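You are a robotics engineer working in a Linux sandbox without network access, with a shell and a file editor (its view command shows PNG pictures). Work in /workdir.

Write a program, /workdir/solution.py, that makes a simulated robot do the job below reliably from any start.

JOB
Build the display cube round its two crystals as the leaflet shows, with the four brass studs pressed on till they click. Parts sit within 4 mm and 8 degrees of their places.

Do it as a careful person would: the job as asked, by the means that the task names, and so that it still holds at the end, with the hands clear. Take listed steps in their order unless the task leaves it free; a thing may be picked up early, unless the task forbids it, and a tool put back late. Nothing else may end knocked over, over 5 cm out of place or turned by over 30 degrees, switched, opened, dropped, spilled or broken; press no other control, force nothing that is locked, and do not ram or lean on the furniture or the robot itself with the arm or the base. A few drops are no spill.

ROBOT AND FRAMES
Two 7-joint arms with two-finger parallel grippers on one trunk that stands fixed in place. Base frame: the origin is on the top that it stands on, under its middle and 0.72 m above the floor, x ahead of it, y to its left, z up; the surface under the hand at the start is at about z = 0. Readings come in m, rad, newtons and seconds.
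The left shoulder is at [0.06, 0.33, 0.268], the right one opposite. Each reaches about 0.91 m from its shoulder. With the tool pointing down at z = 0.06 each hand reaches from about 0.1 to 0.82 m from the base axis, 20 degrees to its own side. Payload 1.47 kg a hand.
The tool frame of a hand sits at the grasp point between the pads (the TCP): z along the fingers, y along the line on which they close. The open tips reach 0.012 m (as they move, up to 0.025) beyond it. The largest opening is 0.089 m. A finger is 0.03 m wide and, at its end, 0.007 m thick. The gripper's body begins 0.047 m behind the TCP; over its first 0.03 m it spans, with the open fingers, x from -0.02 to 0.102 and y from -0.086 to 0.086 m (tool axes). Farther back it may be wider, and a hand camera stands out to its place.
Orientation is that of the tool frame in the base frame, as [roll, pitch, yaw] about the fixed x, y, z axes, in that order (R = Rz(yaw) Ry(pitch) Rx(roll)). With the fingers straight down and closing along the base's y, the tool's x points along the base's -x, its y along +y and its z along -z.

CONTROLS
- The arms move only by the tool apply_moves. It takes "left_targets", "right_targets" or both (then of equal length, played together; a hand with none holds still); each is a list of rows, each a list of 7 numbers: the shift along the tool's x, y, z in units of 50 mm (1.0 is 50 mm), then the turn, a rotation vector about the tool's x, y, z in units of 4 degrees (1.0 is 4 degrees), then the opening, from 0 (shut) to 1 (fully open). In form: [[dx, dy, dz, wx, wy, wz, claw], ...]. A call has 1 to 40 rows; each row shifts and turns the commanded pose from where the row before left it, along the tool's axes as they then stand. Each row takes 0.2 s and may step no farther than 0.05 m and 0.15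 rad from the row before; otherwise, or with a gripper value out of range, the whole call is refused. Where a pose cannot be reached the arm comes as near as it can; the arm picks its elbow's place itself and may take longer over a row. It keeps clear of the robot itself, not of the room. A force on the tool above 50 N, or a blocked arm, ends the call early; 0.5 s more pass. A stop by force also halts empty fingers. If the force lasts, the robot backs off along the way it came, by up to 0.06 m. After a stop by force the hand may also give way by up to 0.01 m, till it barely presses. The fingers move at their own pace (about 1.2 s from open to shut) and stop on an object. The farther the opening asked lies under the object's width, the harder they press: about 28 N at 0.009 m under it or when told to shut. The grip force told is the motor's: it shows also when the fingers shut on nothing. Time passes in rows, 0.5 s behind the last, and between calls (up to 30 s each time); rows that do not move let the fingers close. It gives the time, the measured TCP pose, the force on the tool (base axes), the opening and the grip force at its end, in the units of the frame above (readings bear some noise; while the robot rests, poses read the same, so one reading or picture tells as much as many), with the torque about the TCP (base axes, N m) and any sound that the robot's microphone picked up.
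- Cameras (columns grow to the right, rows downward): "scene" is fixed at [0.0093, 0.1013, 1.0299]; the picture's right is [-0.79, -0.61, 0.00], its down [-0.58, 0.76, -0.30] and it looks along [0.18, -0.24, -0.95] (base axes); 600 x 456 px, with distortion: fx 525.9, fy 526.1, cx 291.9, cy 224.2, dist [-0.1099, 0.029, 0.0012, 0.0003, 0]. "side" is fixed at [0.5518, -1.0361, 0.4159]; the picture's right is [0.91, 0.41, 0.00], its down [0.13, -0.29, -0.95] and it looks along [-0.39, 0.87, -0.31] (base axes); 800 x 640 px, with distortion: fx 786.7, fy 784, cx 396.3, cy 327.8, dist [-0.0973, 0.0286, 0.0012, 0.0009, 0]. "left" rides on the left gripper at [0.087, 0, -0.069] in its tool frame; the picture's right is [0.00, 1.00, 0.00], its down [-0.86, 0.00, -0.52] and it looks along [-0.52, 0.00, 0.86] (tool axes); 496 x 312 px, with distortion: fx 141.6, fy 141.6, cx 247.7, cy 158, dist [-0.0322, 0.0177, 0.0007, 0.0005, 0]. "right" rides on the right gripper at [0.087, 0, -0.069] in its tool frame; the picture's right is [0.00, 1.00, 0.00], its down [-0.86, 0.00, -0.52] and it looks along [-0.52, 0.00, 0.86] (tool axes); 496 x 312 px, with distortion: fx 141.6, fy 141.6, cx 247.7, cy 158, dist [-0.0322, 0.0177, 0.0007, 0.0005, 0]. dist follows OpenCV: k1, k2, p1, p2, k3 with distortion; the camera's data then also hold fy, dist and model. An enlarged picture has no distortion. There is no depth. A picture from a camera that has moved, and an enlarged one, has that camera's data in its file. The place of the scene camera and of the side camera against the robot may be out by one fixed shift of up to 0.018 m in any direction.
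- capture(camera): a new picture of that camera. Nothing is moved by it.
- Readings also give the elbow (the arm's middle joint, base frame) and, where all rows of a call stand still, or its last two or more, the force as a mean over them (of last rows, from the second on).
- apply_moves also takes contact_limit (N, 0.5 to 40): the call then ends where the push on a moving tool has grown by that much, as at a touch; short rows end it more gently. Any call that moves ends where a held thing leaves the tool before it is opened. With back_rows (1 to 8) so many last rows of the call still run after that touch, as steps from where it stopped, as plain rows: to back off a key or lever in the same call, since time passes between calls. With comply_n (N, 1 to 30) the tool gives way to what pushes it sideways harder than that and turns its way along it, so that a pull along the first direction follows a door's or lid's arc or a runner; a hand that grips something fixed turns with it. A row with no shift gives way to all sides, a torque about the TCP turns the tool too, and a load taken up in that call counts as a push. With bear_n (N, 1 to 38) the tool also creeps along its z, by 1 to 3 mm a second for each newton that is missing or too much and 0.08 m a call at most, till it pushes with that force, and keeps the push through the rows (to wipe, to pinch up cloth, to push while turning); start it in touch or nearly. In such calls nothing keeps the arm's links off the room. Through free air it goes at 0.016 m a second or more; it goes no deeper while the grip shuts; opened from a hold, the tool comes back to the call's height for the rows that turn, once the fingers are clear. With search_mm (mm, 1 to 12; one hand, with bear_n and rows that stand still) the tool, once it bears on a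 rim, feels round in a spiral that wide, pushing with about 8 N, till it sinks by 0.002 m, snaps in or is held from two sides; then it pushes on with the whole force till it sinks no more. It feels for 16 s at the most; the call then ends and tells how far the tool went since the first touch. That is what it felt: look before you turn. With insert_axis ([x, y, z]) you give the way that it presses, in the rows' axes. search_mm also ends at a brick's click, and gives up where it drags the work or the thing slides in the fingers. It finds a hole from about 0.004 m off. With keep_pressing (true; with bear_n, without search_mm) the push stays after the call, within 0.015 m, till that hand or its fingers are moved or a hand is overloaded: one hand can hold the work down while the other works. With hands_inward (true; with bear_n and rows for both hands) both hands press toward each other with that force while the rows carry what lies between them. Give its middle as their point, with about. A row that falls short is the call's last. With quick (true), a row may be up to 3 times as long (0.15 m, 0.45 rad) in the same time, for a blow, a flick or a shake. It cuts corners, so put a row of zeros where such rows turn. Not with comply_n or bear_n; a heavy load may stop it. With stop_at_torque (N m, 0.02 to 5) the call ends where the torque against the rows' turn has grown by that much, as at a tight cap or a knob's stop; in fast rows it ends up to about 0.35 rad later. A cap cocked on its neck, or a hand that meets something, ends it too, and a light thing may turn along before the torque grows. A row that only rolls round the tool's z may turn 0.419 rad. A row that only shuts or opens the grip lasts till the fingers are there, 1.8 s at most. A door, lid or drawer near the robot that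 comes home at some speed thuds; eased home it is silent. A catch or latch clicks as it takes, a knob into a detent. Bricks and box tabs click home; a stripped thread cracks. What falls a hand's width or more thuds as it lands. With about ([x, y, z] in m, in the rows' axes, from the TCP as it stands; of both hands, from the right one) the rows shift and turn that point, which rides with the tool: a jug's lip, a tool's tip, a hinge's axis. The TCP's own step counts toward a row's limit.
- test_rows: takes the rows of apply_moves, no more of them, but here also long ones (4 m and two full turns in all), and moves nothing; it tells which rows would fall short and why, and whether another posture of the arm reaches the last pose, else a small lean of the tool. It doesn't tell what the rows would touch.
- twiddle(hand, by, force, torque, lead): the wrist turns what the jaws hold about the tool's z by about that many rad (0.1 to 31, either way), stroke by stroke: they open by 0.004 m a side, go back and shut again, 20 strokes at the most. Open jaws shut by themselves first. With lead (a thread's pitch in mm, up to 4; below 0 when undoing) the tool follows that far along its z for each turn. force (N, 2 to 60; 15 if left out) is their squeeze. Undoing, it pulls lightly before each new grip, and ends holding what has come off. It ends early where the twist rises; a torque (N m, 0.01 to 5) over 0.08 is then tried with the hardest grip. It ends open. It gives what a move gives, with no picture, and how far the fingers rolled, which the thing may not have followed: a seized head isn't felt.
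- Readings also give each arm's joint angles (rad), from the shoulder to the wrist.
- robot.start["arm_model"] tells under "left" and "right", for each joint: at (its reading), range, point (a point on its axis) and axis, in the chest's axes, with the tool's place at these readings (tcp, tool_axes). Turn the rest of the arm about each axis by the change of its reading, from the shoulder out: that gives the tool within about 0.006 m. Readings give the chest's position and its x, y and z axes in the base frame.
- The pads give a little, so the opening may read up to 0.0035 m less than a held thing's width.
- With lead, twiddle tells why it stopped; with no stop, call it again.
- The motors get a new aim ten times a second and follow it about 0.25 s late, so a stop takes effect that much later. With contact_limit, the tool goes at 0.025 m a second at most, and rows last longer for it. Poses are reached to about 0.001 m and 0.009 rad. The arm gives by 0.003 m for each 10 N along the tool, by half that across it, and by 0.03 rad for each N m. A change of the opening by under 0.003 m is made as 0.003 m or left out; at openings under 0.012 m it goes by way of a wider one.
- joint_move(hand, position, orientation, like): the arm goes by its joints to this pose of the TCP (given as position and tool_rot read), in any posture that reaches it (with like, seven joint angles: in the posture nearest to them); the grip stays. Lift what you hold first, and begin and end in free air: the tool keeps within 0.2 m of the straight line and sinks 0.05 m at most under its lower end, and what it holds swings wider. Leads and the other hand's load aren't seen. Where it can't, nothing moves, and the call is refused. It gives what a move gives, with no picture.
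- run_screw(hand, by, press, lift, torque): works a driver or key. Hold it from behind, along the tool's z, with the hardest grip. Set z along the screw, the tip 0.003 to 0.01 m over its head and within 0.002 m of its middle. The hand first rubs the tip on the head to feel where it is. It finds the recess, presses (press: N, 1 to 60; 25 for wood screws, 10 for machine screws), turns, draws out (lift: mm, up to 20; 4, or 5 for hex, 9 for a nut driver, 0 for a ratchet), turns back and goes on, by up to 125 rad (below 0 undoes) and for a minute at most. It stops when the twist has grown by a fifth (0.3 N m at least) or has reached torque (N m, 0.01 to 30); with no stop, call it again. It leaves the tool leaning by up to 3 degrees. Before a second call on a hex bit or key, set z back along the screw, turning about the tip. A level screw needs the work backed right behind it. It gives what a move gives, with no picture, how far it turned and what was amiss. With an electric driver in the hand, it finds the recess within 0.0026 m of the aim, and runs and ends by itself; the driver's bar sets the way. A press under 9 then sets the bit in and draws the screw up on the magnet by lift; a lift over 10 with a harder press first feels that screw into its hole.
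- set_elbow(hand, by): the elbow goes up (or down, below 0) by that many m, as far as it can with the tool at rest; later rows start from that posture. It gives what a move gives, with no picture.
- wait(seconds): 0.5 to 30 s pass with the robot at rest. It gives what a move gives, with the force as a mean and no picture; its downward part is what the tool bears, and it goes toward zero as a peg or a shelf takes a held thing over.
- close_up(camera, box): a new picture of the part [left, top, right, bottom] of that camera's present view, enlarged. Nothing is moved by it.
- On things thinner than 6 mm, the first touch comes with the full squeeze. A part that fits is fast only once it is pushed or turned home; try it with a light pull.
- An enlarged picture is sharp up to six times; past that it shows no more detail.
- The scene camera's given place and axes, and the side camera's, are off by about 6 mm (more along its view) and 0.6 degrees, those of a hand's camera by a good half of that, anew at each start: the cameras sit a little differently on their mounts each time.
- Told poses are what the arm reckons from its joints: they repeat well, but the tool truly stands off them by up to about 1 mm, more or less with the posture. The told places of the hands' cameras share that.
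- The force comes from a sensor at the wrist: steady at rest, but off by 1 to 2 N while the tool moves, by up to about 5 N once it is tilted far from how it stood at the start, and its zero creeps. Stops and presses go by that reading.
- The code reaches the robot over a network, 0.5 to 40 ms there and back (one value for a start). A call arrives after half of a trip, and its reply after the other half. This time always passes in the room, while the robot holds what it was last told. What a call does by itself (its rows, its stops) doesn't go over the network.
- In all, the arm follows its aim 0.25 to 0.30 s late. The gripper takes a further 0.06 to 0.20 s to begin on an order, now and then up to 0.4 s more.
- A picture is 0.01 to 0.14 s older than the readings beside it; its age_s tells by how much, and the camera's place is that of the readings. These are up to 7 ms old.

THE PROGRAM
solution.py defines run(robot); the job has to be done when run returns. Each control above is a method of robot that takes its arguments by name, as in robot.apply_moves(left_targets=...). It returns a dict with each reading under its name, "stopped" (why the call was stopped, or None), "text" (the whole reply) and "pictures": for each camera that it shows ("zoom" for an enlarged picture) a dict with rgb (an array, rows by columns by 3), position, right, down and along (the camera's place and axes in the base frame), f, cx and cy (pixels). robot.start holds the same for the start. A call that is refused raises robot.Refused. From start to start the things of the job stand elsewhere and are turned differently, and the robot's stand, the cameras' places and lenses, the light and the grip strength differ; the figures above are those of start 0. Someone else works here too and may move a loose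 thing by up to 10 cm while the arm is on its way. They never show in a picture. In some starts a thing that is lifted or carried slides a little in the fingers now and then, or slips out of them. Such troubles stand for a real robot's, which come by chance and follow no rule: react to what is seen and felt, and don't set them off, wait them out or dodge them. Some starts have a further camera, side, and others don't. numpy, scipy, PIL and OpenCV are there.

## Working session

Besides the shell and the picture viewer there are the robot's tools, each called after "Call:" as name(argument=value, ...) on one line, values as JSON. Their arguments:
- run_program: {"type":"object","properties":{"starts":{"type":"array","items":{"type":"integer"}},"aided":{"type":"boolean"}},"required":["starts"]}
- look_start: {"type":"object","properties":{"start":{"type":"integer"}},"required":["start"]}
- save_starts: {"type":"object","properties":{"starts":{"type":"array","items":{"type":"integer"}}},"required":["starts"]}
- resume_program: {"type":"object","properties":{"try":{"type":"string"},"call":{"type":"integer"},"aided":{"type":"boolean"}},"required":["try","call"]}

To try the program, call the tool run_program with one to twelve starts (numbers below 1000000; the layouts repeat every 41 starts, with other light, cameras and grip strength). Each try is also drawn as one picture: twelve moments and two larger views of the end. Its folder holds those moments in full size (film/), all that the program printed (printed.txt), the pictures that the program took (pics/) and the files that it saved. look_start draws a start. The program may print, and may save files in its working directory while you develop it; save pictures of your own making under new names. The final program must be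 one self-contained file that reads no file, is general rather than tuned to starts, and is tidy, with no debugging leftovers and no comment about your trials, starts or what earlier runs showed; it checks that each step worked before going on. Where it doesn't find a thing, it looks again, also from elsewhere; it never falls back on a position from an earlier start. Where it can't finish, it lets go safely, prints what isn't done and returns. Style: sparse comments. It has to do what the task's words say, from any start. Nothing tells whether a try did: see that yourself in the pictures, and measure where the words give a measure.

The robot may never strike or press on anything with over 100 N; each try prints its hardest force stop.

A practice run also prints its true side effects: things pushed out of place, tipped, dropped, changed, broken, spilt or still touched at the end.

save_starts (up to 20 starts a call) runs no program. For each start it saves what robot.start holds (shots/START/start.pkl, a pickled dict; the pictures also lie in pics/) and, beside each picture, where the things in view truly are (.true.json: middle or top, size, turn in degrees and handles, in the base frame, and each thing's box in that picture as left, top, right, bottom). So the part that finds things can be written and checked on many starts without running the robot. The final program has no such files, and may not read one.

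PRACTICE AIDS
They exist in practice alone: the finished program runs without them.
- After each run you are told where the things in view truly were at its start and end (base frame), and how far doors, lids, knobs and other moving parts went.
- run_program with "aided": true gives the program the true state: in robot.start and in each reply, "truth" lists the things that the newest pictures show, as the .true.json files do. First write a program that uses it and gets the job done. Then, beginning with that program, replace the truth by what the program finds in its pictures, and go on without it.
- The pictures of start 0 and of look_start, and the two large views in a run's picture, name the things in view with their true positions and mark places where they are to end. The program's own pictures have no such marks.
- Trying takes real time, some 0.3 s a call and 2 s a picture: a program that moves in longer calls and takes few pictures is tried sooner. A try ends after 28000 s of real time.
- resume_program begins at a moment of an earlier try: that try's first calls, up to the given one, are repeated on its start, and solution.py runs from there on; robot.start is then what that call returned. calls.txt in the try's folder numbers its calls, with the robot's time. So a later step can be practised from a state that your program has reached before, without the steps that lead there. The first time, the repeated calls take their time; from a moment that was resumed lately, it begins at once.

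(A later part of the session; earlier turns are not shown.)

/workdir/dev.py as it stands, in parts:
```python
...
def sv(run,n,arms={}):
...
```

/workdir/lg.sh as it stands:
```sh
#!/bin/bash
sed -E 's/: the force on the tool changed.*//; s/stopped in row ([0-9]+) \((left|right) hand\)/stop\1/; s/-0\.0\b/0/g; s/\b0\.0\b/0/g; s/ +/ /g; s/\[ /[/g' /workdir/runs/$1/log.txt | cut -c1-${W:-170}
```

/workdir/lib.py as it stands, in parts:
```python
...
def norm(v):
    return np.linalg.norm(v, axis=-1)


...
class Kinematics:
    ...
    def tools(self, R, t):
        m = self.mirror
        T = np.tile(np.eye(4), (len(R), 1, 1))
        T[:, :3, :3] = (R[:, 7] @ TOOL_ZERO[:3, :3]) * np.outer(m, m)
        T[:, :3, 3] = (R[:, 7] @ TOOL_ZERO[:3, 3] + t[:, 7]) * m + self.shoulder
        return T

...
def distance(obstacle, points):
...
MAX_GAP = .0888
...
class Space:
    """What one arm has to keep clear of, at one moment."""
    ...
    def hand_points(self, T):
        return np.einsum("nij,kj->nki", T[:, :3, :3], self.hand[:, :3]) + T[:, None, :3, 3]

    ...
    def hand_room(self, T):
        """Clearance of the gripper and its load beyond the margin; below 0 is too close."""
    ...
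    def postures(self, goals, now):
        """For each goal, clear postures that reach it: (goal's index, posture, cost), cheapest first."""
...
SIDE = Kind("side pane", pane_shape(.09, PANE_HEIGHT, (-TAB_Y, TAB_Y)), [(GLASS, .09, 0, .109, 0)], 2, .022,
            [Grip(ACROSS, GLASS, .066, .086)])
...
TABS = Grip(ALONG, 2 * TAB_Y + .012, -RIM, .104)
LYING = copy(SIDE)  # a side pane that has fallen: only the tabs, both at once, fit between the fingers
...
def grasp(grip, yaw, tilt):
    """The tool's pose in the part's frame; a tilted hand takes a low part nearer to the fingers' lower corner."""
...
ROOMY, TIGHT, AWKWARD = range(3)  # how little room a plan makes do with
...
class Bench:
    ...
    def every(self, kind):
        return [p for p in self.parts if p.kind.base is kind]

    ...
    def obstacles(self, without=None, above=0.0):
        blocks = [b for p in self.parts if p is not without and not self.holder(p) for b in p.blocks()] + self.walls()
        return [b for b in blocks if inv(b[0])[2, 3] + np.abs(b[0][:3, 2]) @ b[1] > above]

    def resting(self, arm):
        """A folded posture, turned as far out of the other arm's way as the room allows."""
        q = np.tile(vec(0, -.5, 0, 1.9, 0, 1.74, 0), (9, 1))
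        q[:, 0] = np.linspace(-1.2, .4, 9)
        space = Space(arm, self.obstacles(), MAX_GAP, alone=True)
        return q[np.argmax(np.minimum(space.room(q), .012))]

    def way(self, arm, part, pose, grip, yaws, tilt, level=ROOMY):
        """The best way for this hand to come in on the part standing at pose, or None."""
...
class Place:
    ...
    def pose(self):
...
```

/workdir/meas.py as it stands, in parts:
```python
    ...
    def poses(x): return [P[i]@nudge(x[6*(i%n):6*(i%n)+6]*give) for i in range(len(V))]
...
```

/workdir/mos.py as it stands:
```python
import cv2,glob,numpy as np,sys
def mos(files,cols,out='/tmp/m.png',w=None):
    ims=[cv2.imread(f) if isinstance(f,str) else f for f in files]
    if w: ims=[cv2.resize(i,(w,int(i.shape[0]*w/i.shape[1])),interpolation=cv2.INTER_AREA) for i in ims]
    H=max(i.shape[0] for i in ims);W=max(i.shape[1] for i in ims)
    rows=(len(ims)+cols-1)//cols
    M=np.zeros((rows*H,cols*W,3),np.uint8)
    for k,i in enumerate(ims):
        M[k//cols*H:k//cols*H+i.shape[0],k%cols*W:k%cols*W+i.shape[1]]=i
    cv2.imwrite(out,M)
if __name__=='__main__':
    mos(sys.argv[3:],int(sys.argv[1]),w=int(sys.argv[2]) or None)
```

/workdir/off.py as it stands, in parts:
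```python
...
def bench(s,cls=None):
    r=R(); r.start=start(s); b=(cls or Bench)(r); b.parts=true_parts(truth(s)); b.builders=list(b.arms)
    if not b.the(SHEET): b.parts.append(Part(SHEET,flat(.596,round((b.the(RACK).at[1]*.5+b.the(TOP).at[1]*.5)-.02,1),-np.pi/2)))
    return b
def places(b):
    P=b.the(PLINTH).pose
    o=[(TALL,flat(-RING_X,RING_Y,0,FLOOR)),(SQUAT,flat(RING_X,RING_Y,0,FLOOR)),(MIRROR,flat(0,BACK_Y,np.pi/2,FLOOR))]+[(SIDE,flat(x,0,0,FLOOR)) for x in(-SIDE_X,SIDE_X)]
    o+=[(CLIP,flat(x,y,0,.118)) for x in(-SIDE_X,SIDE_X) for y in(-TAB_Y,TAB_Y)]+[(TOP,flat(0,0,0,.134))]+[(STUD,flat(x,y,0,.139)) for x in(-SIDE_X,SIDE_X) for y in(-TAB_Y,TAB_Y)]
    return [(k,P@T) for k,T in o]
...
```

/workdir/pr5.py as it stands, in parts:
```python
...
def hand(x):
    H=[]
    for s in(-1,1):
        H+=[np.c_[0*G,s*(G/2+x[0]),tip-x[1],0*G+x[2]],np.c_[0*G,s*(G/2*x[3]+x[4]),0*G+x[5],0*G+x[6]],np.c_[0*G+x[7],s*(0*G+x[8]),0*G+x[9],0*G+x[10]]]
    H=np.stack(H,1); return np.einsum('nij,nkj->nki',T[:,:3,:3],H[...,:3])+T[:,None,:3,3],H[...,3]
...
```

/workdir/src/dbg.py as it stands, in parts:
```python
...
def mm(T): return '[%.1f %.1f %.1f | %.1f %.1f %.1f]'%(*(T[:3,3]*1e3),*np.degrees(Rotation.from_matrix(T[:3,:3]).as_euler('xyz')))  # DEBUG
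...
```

```bash
cd /workdir && for s in 148 53 3 9; do echo == $s; W=150 ./lg.sh 035_start$s | awk '/pick side/{f=1} f{print}' | grep -v "bear\|SWING\|measure plinth\|outlook\|TRUTH\|heard\|seen\|LOST\|DROPPED" | awk '/INJECT/{g=1} g{print}' | head -40; done
```

```text
== 148
INJECT 0.82
 guess lying 1.25 [278.0 168.0 27.6 | 47.4 80.5 -136.5]
 examine lying 1.25 0.79 [274.8 166.3 17.8 | 74.2 85.4 -109.4] TRUE[1.1 -0.1 1.4] t91 0.0119
pick side pane 0 left 0.5 0.005 0.016 [] 312.4
 sight side pane [252.4 334.2 10.0 | 0 0.1 -88.9] off [-3.3 0 0 | 0 0.1 1.1] 0.75 0.87 TRUE[1. -6.4 0.5] t0
 gap 0.0048 [0.4 -0.1 0.6] [0.3 0.3 0.2 | 0 0.1 0.2] None
 grip [-0.4 0 0 | 0 0 0] 0.51 TRUE[0.7 -6.4 0.5] t0
 lifted 0.0048 [0.3 -0.1 -0.4] None
 load 0.3 0.83 0.0048 TRUE[0.2 -5.7 -0.6] t0
 foot [-1.0 -6.6 0 | 0 0 0] 0.73 TRUE[1.3 0.4 -0.6] t0
 at [-0.2 0.2 0.3 | 0 -0.1 0.2] [0.1 -0.4 4.6] 0.0052
 measure side pane [-78.4 0.2 18.0 | 0.1 0.3 0.1] 0.92 TRUE[1. 0.9 0.5] t0
 inspect [0 0.3 0 | 0 0.3 0.2] 0.54 TRUE[-0.2 0.7 0.5] t0 [0 -0.4 1.1 | -0.7 -0.1 -0.1] 0.59
Traceback (most recent call last):
 File "solution.py", line 2457, in step
 self.fetch(place)
 ~~~~~~~~~~^^^^^^^
 File "solution.py", line 2423, in fetch
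 arm, spot = self.pick(loose, lambda parts: self.plan(parts, target))
 ~~~~~~~~~^^^^^^^^^^^^^^^^^^^^^^^^^^^^^^^^^^^^^^^^^^^^^^^
 File "solution.py", line 2008, in pick
 part, way, *onward = plan(parts)
 ~~~~^^^^^^^
 File "solution.py", line 2423, in <lambda>
 arm, spot = self.pick(loose, lambda parts: self.plan(parts, target))
 ~~~~~~~~~^^^^^^^^^^^^^^^
 File "solution.py", line 1275, in plan
 raise OutOfReach(parts[0])
<run_path>.OutOfReach: no hand can take the side pane

During handling of the above exception, another exception occurred:

Traceback (most recent call last):
 File "solution.py", line 2503, in run
 job.build()
 ~~~~~~~~~^^
 File "solution.py", line 2469, in build
 self.step(place)
 ~~~~~~~~~^^^^^^^
 File "solution.py", line 2459, in step
== 53
INJECT 0.72
 guess lying 1.11 [407.7 -22.5 40.3 | 62.5 71.1 -121.0]
 examine lying 1.25 0.72 [319.0 -21.3 40.9 | -135.5 69.0 -148.0] TRUE[0.5 0.8 1.1] t105 0.0016
pick side pane 0 left 0.5 0.005 0.016 [] 401.7
 sight side pane [206.2 369.2 10.0 | 0 0.1 -90.0] off [-0.5 0 0 | 0 0.1 0] 0.81 0.88 TRUE[-0.9 -1.2 0.5] t0
 gap 0.0048 [-0.4 0.7 0.2] [0.2 0.4 -0.1 | 0.1 -0.1 0] None
 grip [0.6 0 0 | 0 0 0] 0.49 TRUE[-1.3 -1.2 0.5] t0
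 lifted 0.0048 [-0.4 0.2 -0.1] None
 load 0 0.71 0.0048 TRUE[-0.5 -1. 0.1] t0
 foot [-0.6 0.4 0 | 0 0 0] 0.64 TRUE[0.4 -0.9 -0.1] t0
 at [-0.4 1.5 3.8 | -0.1 -0.1 0] [-0.1 1.4 4.7] 0.0048
 measure side pane [-78.5 1.6 18.0 | -0.1 0.5 0.1] 0.75 TRUE[-0.2 -2. 0.5] t0
 inspect [0 0.2 0 | 0 0.3 -0.1] 0.45 TRUE[-0.5 -0.6 0.5] t0 [0 6.6 1.0 | 0.2 -0.1 0] 0.44
Traceback (most recent call last):
 File "solution.py", line 2457, in step
 self.fetch(place)
 ~~~~~~~~~~^^^^^^^
 File "solution.py", line 2423, in fetch
 arm, spot = self.pick(loose, lambda parts: self.plan(parts, target))
 ~~~~~~~~~^^^^^^^^^^^^^^^^^^^^^^^^^^^^^^^^^^^^^^^^^^^^^^^
 File "solution.py", line 2008, in pick
 part, way, *onward = plan(parts)
 ~~~~^^^^^^^
 File "solution.py", line 2423, in <lambda>
 arm, spot = self.pick(loose, lambda parts: self.plan(parts, target))
 ~~~~~~~~~^^^^^^^^^^^^^^^
 File "solution.py", line 1275, in plan
 raise OutOfReach(parts[0])
<run_path>.OutOfReach: no hand can take the side pane

During handling of the above exception, another exception occurred:

Traceback (most recent call last):
 File "solution.py", line 2503, in run
 job.build()
 ~~~~~~~~~^^
 File "solution.py", line 2469, in build
 self.step(place)
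 ~~~~~~~~~^^^^^^^
 File "solution.py", line 2459, in step
== 3
INJECT 0.56
 guess lying 0.98 [151.8 318.5 22.6 | 108.5 84.0 64.8]
 examine lying 1.25 0.96 [144.1 313.0 13.7 | 91.2 78.5 48.7] TRUE[2.2 -1.5 -0.8] t90 0.0018
pick side pane 0 left -0.25 0.005 0.016 [] 277.7
 sight side pane [200.7 518.3 10.0 | 0 0.3 -76.6] off [-0.4 0 0 | 0 0.3 0] 0.82 0.96 TRUE[0.7 -1. 0.5] t0
 gap 0.0048 [0.9 0.2 -0.1] [0 -0.1 -0.5 | 0 -0.1 -0.1] None
 grip [0 0 0 | 0 0 0] 0.65 TRUE[-0.1 -0.7 0.5] t0
 lifted 0.0048 [1.1 0.5 -0.9] None
REFUSED it found no way there; nothing moved [-0.874 0.506 2.075 2.054 -0.382 1.911 0.101] [-0.4842 -0.0844 1.6052 2.1102 -0.1042 1.7957 0.0283]
REFUSED it found no way there; nothing moved [-0.637 0.016 1.789 2.114 -0.155 1.805 0.106] [-0.0693 -0.656 1.1266 2.1651 0.1614 1.6918 -0.0219]
 load 4.3 0.78 0.0048 TRUE[-0.1 0.4 -3.7] t1
 at [0 0.7 145.2 | 0.2 0.2 0] [1. 0.4 -0.9] 0.0048
 at [-0.2 -10.6 26.7 | 0.1 0.2 0] [1. 0.2 0.3] 0.0048
 at [0.2 12.4 25.4 | 0.2 -0.3 0] [0.9 0.5 0. ] 0.0048
 felt [0.0267 0.0254] 1.1 TRUE[-0. -0.1 0.4] t0
 foot [0 0.1 0 | 0 0 0] 1.0 TRUE[-0.2 -0.8 0.6] t1
 at [0.7 -0.5 -0.1 | 0.1 -0.2 -0.1] [0.5 0.6 3.5] 0.0048
 measure side pane [-77.5 -0.9 18.0 | 0 -0.3 -0.1] 0.83 TRUE[-0.5 -0.4 0.5] t0
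 inspect [0 -0.1 0 | 0 -0.1 0.1] 0.59 TRUE[-0.5 -0.8 0.5] t0 [0 -0.2 1.5 | -0.2 -0.2 0] 0.63
pick side pane 0 left -0.9 0.076 0.016 [] 366.9
 sight side pane [143.7 312.8 13.7 | 91.1 78.5 48.7] off [-0.1 -0.4 -0.1 | -0.1 0 0] 0.5 0.92 TRUE[2.3 -1.2 -0.7] t90
 gap 0.076 [1. -0.2 0.4] [0.4 0 -0.1 | -0.2 -0.1 0] None
 grip [0.8 0 0 | 0 0 0] 0.82 TRUE[1.5 -1.4 -0.7] t90
 lifted 0.076 [0.9 -0.3 -0.4] None
INJECT 0.67
 guess lying 1.11 [210.6 214.3 41.1 | -86.9 79.5 -31.2]
 examine lying 0.93 0.85 [202.1 242.1 15.1 | -82.4 76.3 -31.4] TRUE[1.6 0.9 -1.2] t88 0.002
Traceback (most recent call last):
 File "solution.py", line 2457, in step
 self.fetch(place)
 ~~~~~~~~~~^^^^^^^
 File "solution.py", line 2423, in fetch
 arm, spot = self.pick(loose, lambda parts: self.plan(parts, target))
 ~~~~~~~~~^^^^^^^^^^^^^^^^^^^^^^^^^^^^^^^^^^^^^^^^^^^^^^^
 File "solution.py", line 2008, in pick
 part, way, *onward = plan(parts)
 ~~~~^^^^^^^
 File "solution.py", line 2423, in <lambda>
 arm, spot = self.pick(loose, lambda parts: self.plan(parts, target))
 ~~~~~~~~~^^^^^^^^^^^^^^^
== 9
INJECT 0.72
 guess lying 1.22 [240.3 131.4 18.6 | -4.7 72.1 75.8]
 examine lying 1.25 0.94 [239.7 141.6 3.5 | 0.1 73.2 82.6] TRUE[1.4 -0.4 0.3] t73 0.0011
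pick side pane 0 right 0 0.005 0.016 [] 239.0
 sight side pane [226.4 331.5 10.0 | 0 0.2 -102.1] off [0 0 0 | 0 0.2 0] 0.81 0.94 TRUE[-0.4 -1.5 0.5] t0
 gap 0.0048 [0.1 0.2 -0.4] [0.1 0.5 0.8 | 0 -0.2 0] None
 grip [0.5 0 0 | 0 0 0] 0.77 TRUE[-0.3 -1.3 0.5] t0
 lifted 0.0048 [0. -0.1 -1.3] None
 load 0 0.9 0.0048 TRUE[-0.8 -1.7 -1. ] t0
 foot [0 -0.9 0 | 0 0 0] 0.96 TRUE[-1. -1.1 -0.2] t0
 at [0.2 -0.4 0.4 | -0.1 0.1 -0.1] [0. -0.1 2.5] 0.0048
 measure side pane [-78.0 -0.3 18.0 | -0.1 0 -0.2] 0.87 TRUE[-1. -0.1 0.5] t0
 inspect [-0.1 -0.5 0 | 0 0.2 0] 0.55 TRUE[-1.2 0.7 0.5] t0 [0 -0.6 1.0 | -0.3 -0.2 0] 0.62
Traceback (most recent call last):
 File "solution.py", line 2457, in step
 self.fetch(place)
 ~~~~~~~~~~^^^^^^^
 File "solution.py", line 2423, in fetch
 arm, spot = self.pick(loose, lambda parts: self.plan(parts, target))
 ~~~~~~~~~^^^^^^^^^^^^^^^^^^^^^^^^^^^^^^^^^^^^^^^^^^^^^^^
 File "solution.py", line 2008, in pick
 part, way, *onward = plan(parts)
 ~~~~^^^^^^^
 File "solution.py", line 2423, in <lambda>
 arm, spot = self.pick(loose, lambda parts: self.plan(parts, target))
 ~~~~~~~~~^^^^^^^^^^^^^^^
 File "solution.py", line 1275, in plan
 raise OutOfReach(parts[0])
<run_path>.OutOfReach: no hand can take the side pane

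During handling of the above exception, another exception occurred:

Traceback (most recent call last):
 File "solution.py", line 2503, in run
 job.build()
 ~~~~~~~~~^^
 File "solution.py", line 2469, in build
 self.step(place)
 ~~~~~~~~~^^^^^^^
 File "solution.py", line 2459, in step
```

```bash
cd /workdir && python3 mos.py 4 400 runs/035_*/s*examine_lying.jpg; ls runs/035_*/s*examine_lying.jpg
```

```text
runs/035_start148/s048_examine_lying.jpg
runs/035_start148/s049_examine_lying.jpg
runs/035_start3/s043_examine_lying.jpg
runs/035_start3/s044_examine_lying.jpg
runs/035_start3/s056_examine_lying.jpg
runs/035_start3/s057_examine_lying.jpg
runs/035_start53/s057_examine_lying.jpg
runs/035_start53/s058_examine_lying.jpg
runs/035_start9/s043_examine_lying.jpg
runs/035_start9/s044_examine_lying.jpg
```

View /tmp/m.png

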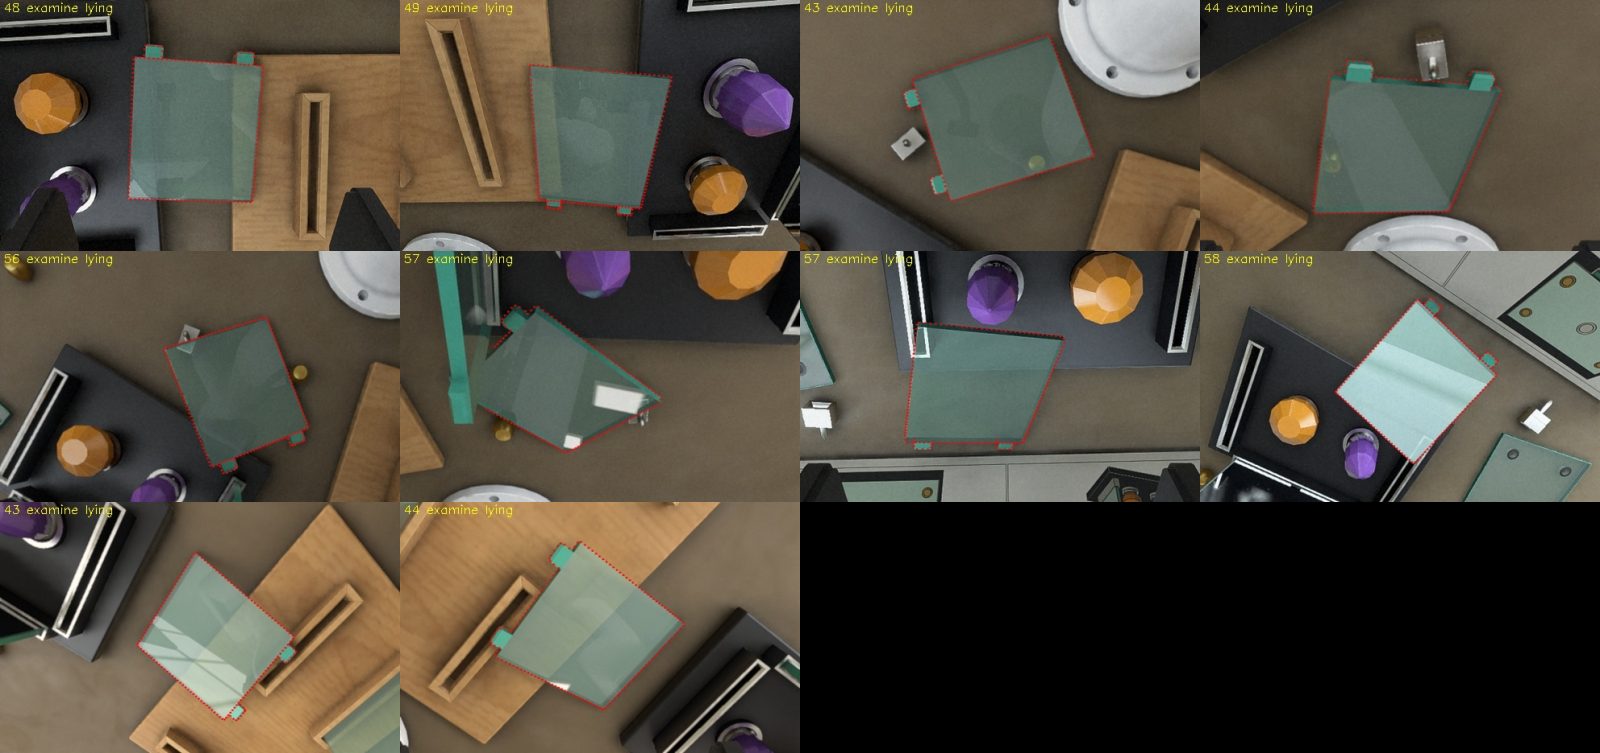

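```bash
cd /workdir && cat > ly3.py <<'E'
from off import *
import glob,re,pickle
def case(run,n,second=False):
    s=int(run.split('start')[1]); b=bench(s%41,Job)
    for a in b.arms: a.q=b.resting(a)
    pl=places(b); v=sv(run,n); pose=v.poses[0]
    for k,T in pl[:3]:
        p=b.every(k)[0]; p.pose,p.placed=T,True
    sides=sorted(b.every(SIDE),key=lambda p:norm(p.at-pl[3][1][:3,3]))
    sides[0].kind,sides[0].pose=LYING,pose
    if second: sides[1].pose,sides[1].placed=pl[3][1],True
    return b,sides[0],pl[4 if second else 3][1]
CASES=[('035_start148',48),('035_start53',57),('035_start3',43),('035_start3',56),('035_start9',43)]
if __name__=='__main__':
  for run,n in CASES:
    b,p,T=case(run,n,True); print(run,mm(p.pose))
    for tilt in LYING.tilts:
        o=[]
        for a in b.arms:
            things=b.obstacles(p,-1); tools=np.array([p.pose@grasp(TABS,y,tilt) for y in (0,np.pi)])
            sp=Space(a,things,MAX_GAP,margin=.0015,other=b.resting(a.other)); k=np.argmin(tools[:,2,2])
            hr=sp.hand_room(tools)[k]
            pts=sp.hand_points(tools)[k]; d=np.array([distance(t,pts)-sp.hand[:,3] for t in things]); i,j=np.unravel_index(d.argmin(),d.shape)
            if not o: o.append('room %.1f ball %s %s thing %s floor %.1f'%(hr*1e3,j,(sp.hand[j]*1e3).round(),(things[i][1]*2e3).round(),(pts[:,2]-sp.hand[:,3]).min()*1e3))
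            o.append('%s post %d place %s'%(a.name[0],len(sp.postures(tools[[k]],a.q)),bool(b.way(a,p,T,TABS,[0,np.pi],tilt,TIGHT))))
        print('  %.2f'%tilt,*o)
E
python3 ly3.py
```

```text
035_start148 [274.8 166.3 17.8 | 74.2 85.4 -109.4]
  -0.60 room -3.5 ball 23 [-7. 53. -4.  8.] thing [12. 97. 40.] floor 18.4 l post 0 place False r post 0 place False
  -0.75 room -3.2 ball 23 [-7. 53. -4.  8.] thing [12. 97. 40.] floor 19.1 l post 0 place False r post 0 place False
  -0.45 room -5.5 ball 23 [-7. 53. -4.  8.] thing [12. 97. 40.] floor 17.6 l post 0 place False r post 0 place True
  -0.90 room -2.7 ball 23 [-7. 53. -4.  8.] thing [12. 97. 40.] floor 19.7 l post 0 place False r post 0 place False
  -1.05 room -2.1 ball 23 [-7. 53. -4.  8.] thing [12. 97. 40.] floor 20.0 l post 0 place False r post 0 place False
  -0.30 room -7.3 ball 23 [-7. 53. -4.  8.] thing [12. 97. 40.] floor 6.7 l post 0 place True r post 0 place True
  1.57 room -2.1 ball 8 [ -7. -53.  -4.   8.] thing [12. 97. 40.] floor 19.5 l post 0 place False r post 0 place False
  -1.57 room -2.1 ball 26 [ 7. 53. -4.  8.] thing [12. 97. 40.] floor 19.5 l post 0 place False r post 0 place False
035_start53 [319.0 -21.3 40.9 | -135.5 69.0 -148.0]
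  -0.60 room -124.4 ball 3 [   0.    0. -150.   43.] thing [430. 330. 160.] floor 2.1 l post 0 place False r post 0 place True
  -0.75 room -114.2 ball 3 [   0.    0. -150.   43.] thing [430. 330. 160.] floor 3.4 l post 0 place True r post 0 place True
  -0.45 room -121.6 ball 31 [   0.   17. -112.   40.] thing [430. 330. 160.] floor -15.4 l post 0 place False r post 0 place True
  -0.90 room -94.2 ball 3 [   0.    0. -150.   43.] thing [430. 330. 160.] floor 3.9 l post 0 place True r post 0 place False
  -1.05 room -77.1 ball 2 [ -40.    0. -103.   26.] thing [430. 330. 160.] floor 4.1 l post 0 place False r post 0 place False
  -0.30 room -122.1 ball 16 [   0.  -17. -112.   40.] thing [430. 330. 160.] floor -32.9 l post 0 place True r post 0 place True
  1.57 room -83.4 ball 0 [ 86.   0. -79.  21.] thing [430. 330. 160.] floor -1.0 l post 0 place False r post 0 place False
  -1.57 room -41.2 ball 2 [ -40.    0. -103.   26.] thing [430. 330. 160.] floor -1.0 l post 0 place False r post 0 place False
035_start3 [144.1 313.0 13.7 | 91.2 78.5 48.7]
  -0.60 room -14.2 ball 2 [ -40.    0. -103.   26.] thing [12. 97. 40.] floor 5.5 l post 0 place True r post 0 place True
  -0.75 room 1.9 ball 2 [ -40.    0. -103.   26.] thing [12. 97. 40.] floor 6.2 l post 5 place True r post 4 place True
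  -0.45 room -31.3 ball 2 [ -40.    0. -103.   26.] thing [12. 97. 40.] floor 4.6 l post 0 place True r post 0 place True
  -0.90 room 12.5 ball 29 [  0.  77. -72.  13.] thing [29. 29. 70.] floor 6.7 l post 5 place True r post 4 place True
  -1.05 room 17.0 ball 19 [-12.  48.   8.   4.] thing [200. 136.  18.] floor 7.0 l post 1 place True r post 4 place True
  -0.30 room -36.8 ball 2 [ -40.    0. -103.   26.] thing [12. 97. 40.] floor -3.5 l post 0 place True r post 0 place True
  1.57 room 7.1 ball 7 [ 12. -48.   8.   4.] thing [200. 136.  18.] floor 6.6 l post 0 place True r post 0 place False
  -1.57 room 7.1 ball 19 [-12.  48.   8.   4.] thing [200. 136.  18.] floor 6.6 l post 0 place True r post 0 place False
035_start3 [202.1 242.1 15.1 | -82.4 76.3 -31.4]
  -0.60 room -11.5 ball 13 [  7. -53. -32.   8.] thing [  5.  90. 109.] floor 8.9 l post 0 place True r post 0 place True
  -0.75 room -15.0 ball 15 [  0. -67. -53.  13.] thing [  5.  90. 109.] floor 9.6 l post 0 place True r post 0 place True
  -0.45 room -10.2 ball 9 [ -7. -53. -18.   8.] thing [  5.  90. 109.] floor 8.1 l post 0 place True r post 0 place True
  -0.90 room -20.7 ball 15 [  0. -67. -53.  13.] thing [  5.  90. 109.] floor 10.1 l post 0 place True r post 0 place True
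  -1.05 room -18.6 ball 14 [  0. -77. -72.  13.] thing [  5.  90. 109.] floor 10.5 l post 0 place True r post 0 place True
  -0.30 room -11.5 ball 9 [ -7. -53. -18.   8.] thing [  5.  90. 109.] floor 5.7 l post 0 place True r post 0 place True
  1.57 room -10.5 ball 22 [12. 48.  8.  4.] thing [12. 97. 40.] floor 10.0 l post 0 place True r post 0 place False
  -1.57 room -10.5 ball 4 [-12. -48.   8.   4.] thing [12. 97. 40.] floor 10.0 l post 0 place True r post 0 place False
035_start9 [239.7 141.6 3.5 | 0.1 73.2 82.6]
  -0.60 room 7.1 ball 19 [-12.  48.   8.   4.] thing [ 19. 106.  36.] floor 36.6 l post 0 place False r post 0 place False
  -0.75 room 7.7 ball 19 [-12.  48.   8.   4.] thing [ 19. 106.  36.] floor 37.2 l post 0 place False r post 0 place False
  -0.45 room 6.3 ball 19 [-12.  48.   8.   4.] thing [ 19. 106.  36.] floor 35.8 l post 0 place True r post 0 place False
  -0.90 room 8.3 ball 19 [-12.  48.   8.   4.] thing [ 19. 106.  36.] floor 37.7 l post 0 place False r post 4 place False
  -1.05 room 8.8 ball 19 [-12.  48.   8.   4.] thing [ 19. 106.  36.] floor 38.2 l post 0 place False r post 4 place False
  -0.30 room 5.4 ball 19 [-12.  48.   8.   4.] thing [ 19. 106.  36.] floor 34.9 l post 0 place True r post 0 place False
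  1.57 room 7.0 ball 4 [-12. -48.   8.   4.] thing [ 19. 106.  36.] floor 36.3 l post 0 place False r post 4 place False
  -1.57 room 7.0 ball 22 [12. 48.  8.  4.] thing [ 19. 106.  36.] floor 36.3 l post 0 place False r post 4 place False
```

```bash
cd /workdir && ls && cat src/dbg.py && wc -l src/*.py
```

```text
big.py
big2.py
build.sh
carve.pkl
dev.py
ed.py
ev.sh
ex.py
ex2.py
ex3.py
fb.py
final.sh
fr.py
hp.py
ld.py
ld2.py
lg.sh
lib.py
lint.py
lk.py
ly.py
ly2.py
ly3.py
mc.py
mc1.txt
meas.py
mos.py
moved.py
ms.py
o_base.txt
o_even.txt
o_new.txt
o_odd.txt
off.py
off2.py
pics
pr.py
pr2.py
pr3.py
pr4.py
pr5.py
rf.py
rf2.py
rk.py
runs
sh1.py
sh2.py
shots
slides.py
sm.py
sm2.py
solution.py
src
src_bak1
src_bak2
src_bak3
src_bak4
start0
tt.py
v1.py
w11.py
w17.py
w17b.py
w35.py
why.py

np.set_printoptions(precision=4,suppress=True,linewidth=170)  # DEBUG
def log(*a):  # DEBUG
    with open('log.txt','a') as f: print(*a,file=f)  # DEBUG
TRUTH=[[]]  # DEBUG
class Spy:  # DEBUG
    def __init__(s,robot): s.robot=robot; s.note(robot.start)  # DEBUG
    def note(s,r):  # DEBUG
        th=r.get('truth',[]); th=[t for v in th.values() for t in v] if isinstance(th,dict) else th  # DEBUG
        TRUTH[0]=th+[dict(o,old=1) for o in TRUTH[0] if not any(t['name']==o['name'] and norm(vec(*t['centre'])-o['centre'])<.012 for t in th)][:40]; return r  # DEBUG
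    def __getattr__(s,n): return getattr(s.robot,n)  # DEBUG
    def close_up(s,**k): return s.note(s.robot.close_up(**k))  # DEBUG
    def capture(s,**k): return s.note(s.robot.capture(**k))  # DEBUG
def tell(robot,name):  # DEBUG
    th=[t for c in ('scene','left','right') for t in robot.capture(camera=c).get('truth',[]) if t['name']==TN.get(name,name)]  # DEBUG
    log('  TRUTH',name,sorted({(tuple(t['centre']),t['tilt']) for t in th}))  # DEBUG
TN={'plinth':'cube plinth','mirror':'mirror pane','clip':'chrome clip','stud':'brass stud','rack':'pane holder'}  # DEBUG
def terr(kind,pose):  # DEBUG
    c=put(pose,[0,0,kind.height/2 if kind.name!='plinth' else .02]); T=[t for t in TRUTH[0] if t['name']==TN.get(kind.name,kind.name)]  # DEBUG
    if not T: return ''  # DEBUG
    t=min(T,key=lambda t:norm(t['centre']-c)); return '%s%s t%d'%('OLD' if 'old' in t else 'TRUE',np.round((t['centre']-c)@pose[:3,:3]*1e3,1),t['tilt'])  # DEBUG
def mm(T): return '[%.1f %.1f %.1f | %.1f %.1f %.1f]'%(*(T[:3,3]*1e3),*np.degrees(Rotation.from_matrix(T[:3,:3]).as_euler('xyz')))  # DEBUG
SNAP=[0]  # DEBUG
MISHAP={'side pane':(1,0)}  # DEBUG
CUT=5  # DEBUG
DOOM=[None,None]  # DEBUG
def doom(robot,place):  # DEBUG
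    DOOM[1]=DOOM[1] or np.random.default_rng(int(robot.start['pictures']['scene']['rgb'].sum())+len(MISHAP)); r=DOOM[1].uniform(size=3); p,lift=MISHAP.get(place.kind.name,(0,0))  # DEBUG
    DOOM[0]=None if r[0]>p else 0 if r[1]<lift else .15+.85*r[2]  # DEBUG
def mishap(job,arm,path):  # DEBUG
    if arm.load and DOOM[0] is not None and (DOOM[0]==0)==(path is None):  # DEBUG
        f,DOOM[0]=DOOM[0],None  # DEBUG
        if path: u=f*(len(path)-1); k=int(u); arm.swing(path[:k+1]+[path[k]+(u-k)*(path[k+1]-path[k])],job.space(arm,.006))  # DEBUG
        else: arm.glide(moved(arm.aim,.025*UP*(not arm.load.part.kind.upright_pane)))  # DEBUG
        log('INJECT',round(f,2)); arm.grip(arm.gap+.006); arm.grip(0); job.confirm_hold(arm)  # DEBUG
def snap(name,view,*items):  # DEBUG
    import pickle  # DEBUG
    im=view.rgb[...,::-1].copy()  # DEBUG
    for shape,pose in items:  # DEBUG
        for p in shape.shown(view,pose)[1]: cv2.circle(im,tuple(int(x) for x in p*16),10,(0,0,255),-1,cv2.LINE_AA,4)  # DEBUG
    SNAP[0]+=1; cv2.putText(im,'%d %s'%(SNAP[0],name),(4,14),0,.5,(0,255,255),1); cv2.imwrite('s%03d_%s.jpg'%(SNAP[0],name.replace(' ','_')),im)  # DEBUG
    d={k:v for k,v in view.__dict__.items() if k not in('cache','arm')}; d['mount']=view.arm.mount.copy() if view.arm else None; d['hand']=view.arm.name if view.arm else None; d['poses']=[p for _,p in items]  # DEBUG
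    pickle.dump(d,open('s%03d.pkl'%SNAP[0],'wb'))  # DEBUG
def keep(name,looks):  # DEBUG
    import pickle  # DEBUG
    pickle.dump([({k:v for k,v in l.view.__dict__.items() if k not in('cache','arm')},l.view.arm and l.view.arm.name,l.table) for l in looks],open(name+'.pkl','wb'))  # DEBUG
   200 src/a_kin.py
   237 src/b_plan.py
   163 src/c_arm.py
   277 src/d_view.py
    46 src/dbg.py
   182 src/e_parts.py
   224 src/f_world.py
   209 src/g_see.py
   110 src/h_move.py
   320 src/hh_find.py
   541 src/i_job.py
    33 src/old_stub.py
    49 src/t1.py
    18 src/t2.py
    44 src/t3.py
    21 src/t4.py
     7 src/t5.py
    16 src/t6.py
    29 src/t7.py
    29 src/t8.py
    34 src/t9.py
    25 src/thead.py
  2814 total
```

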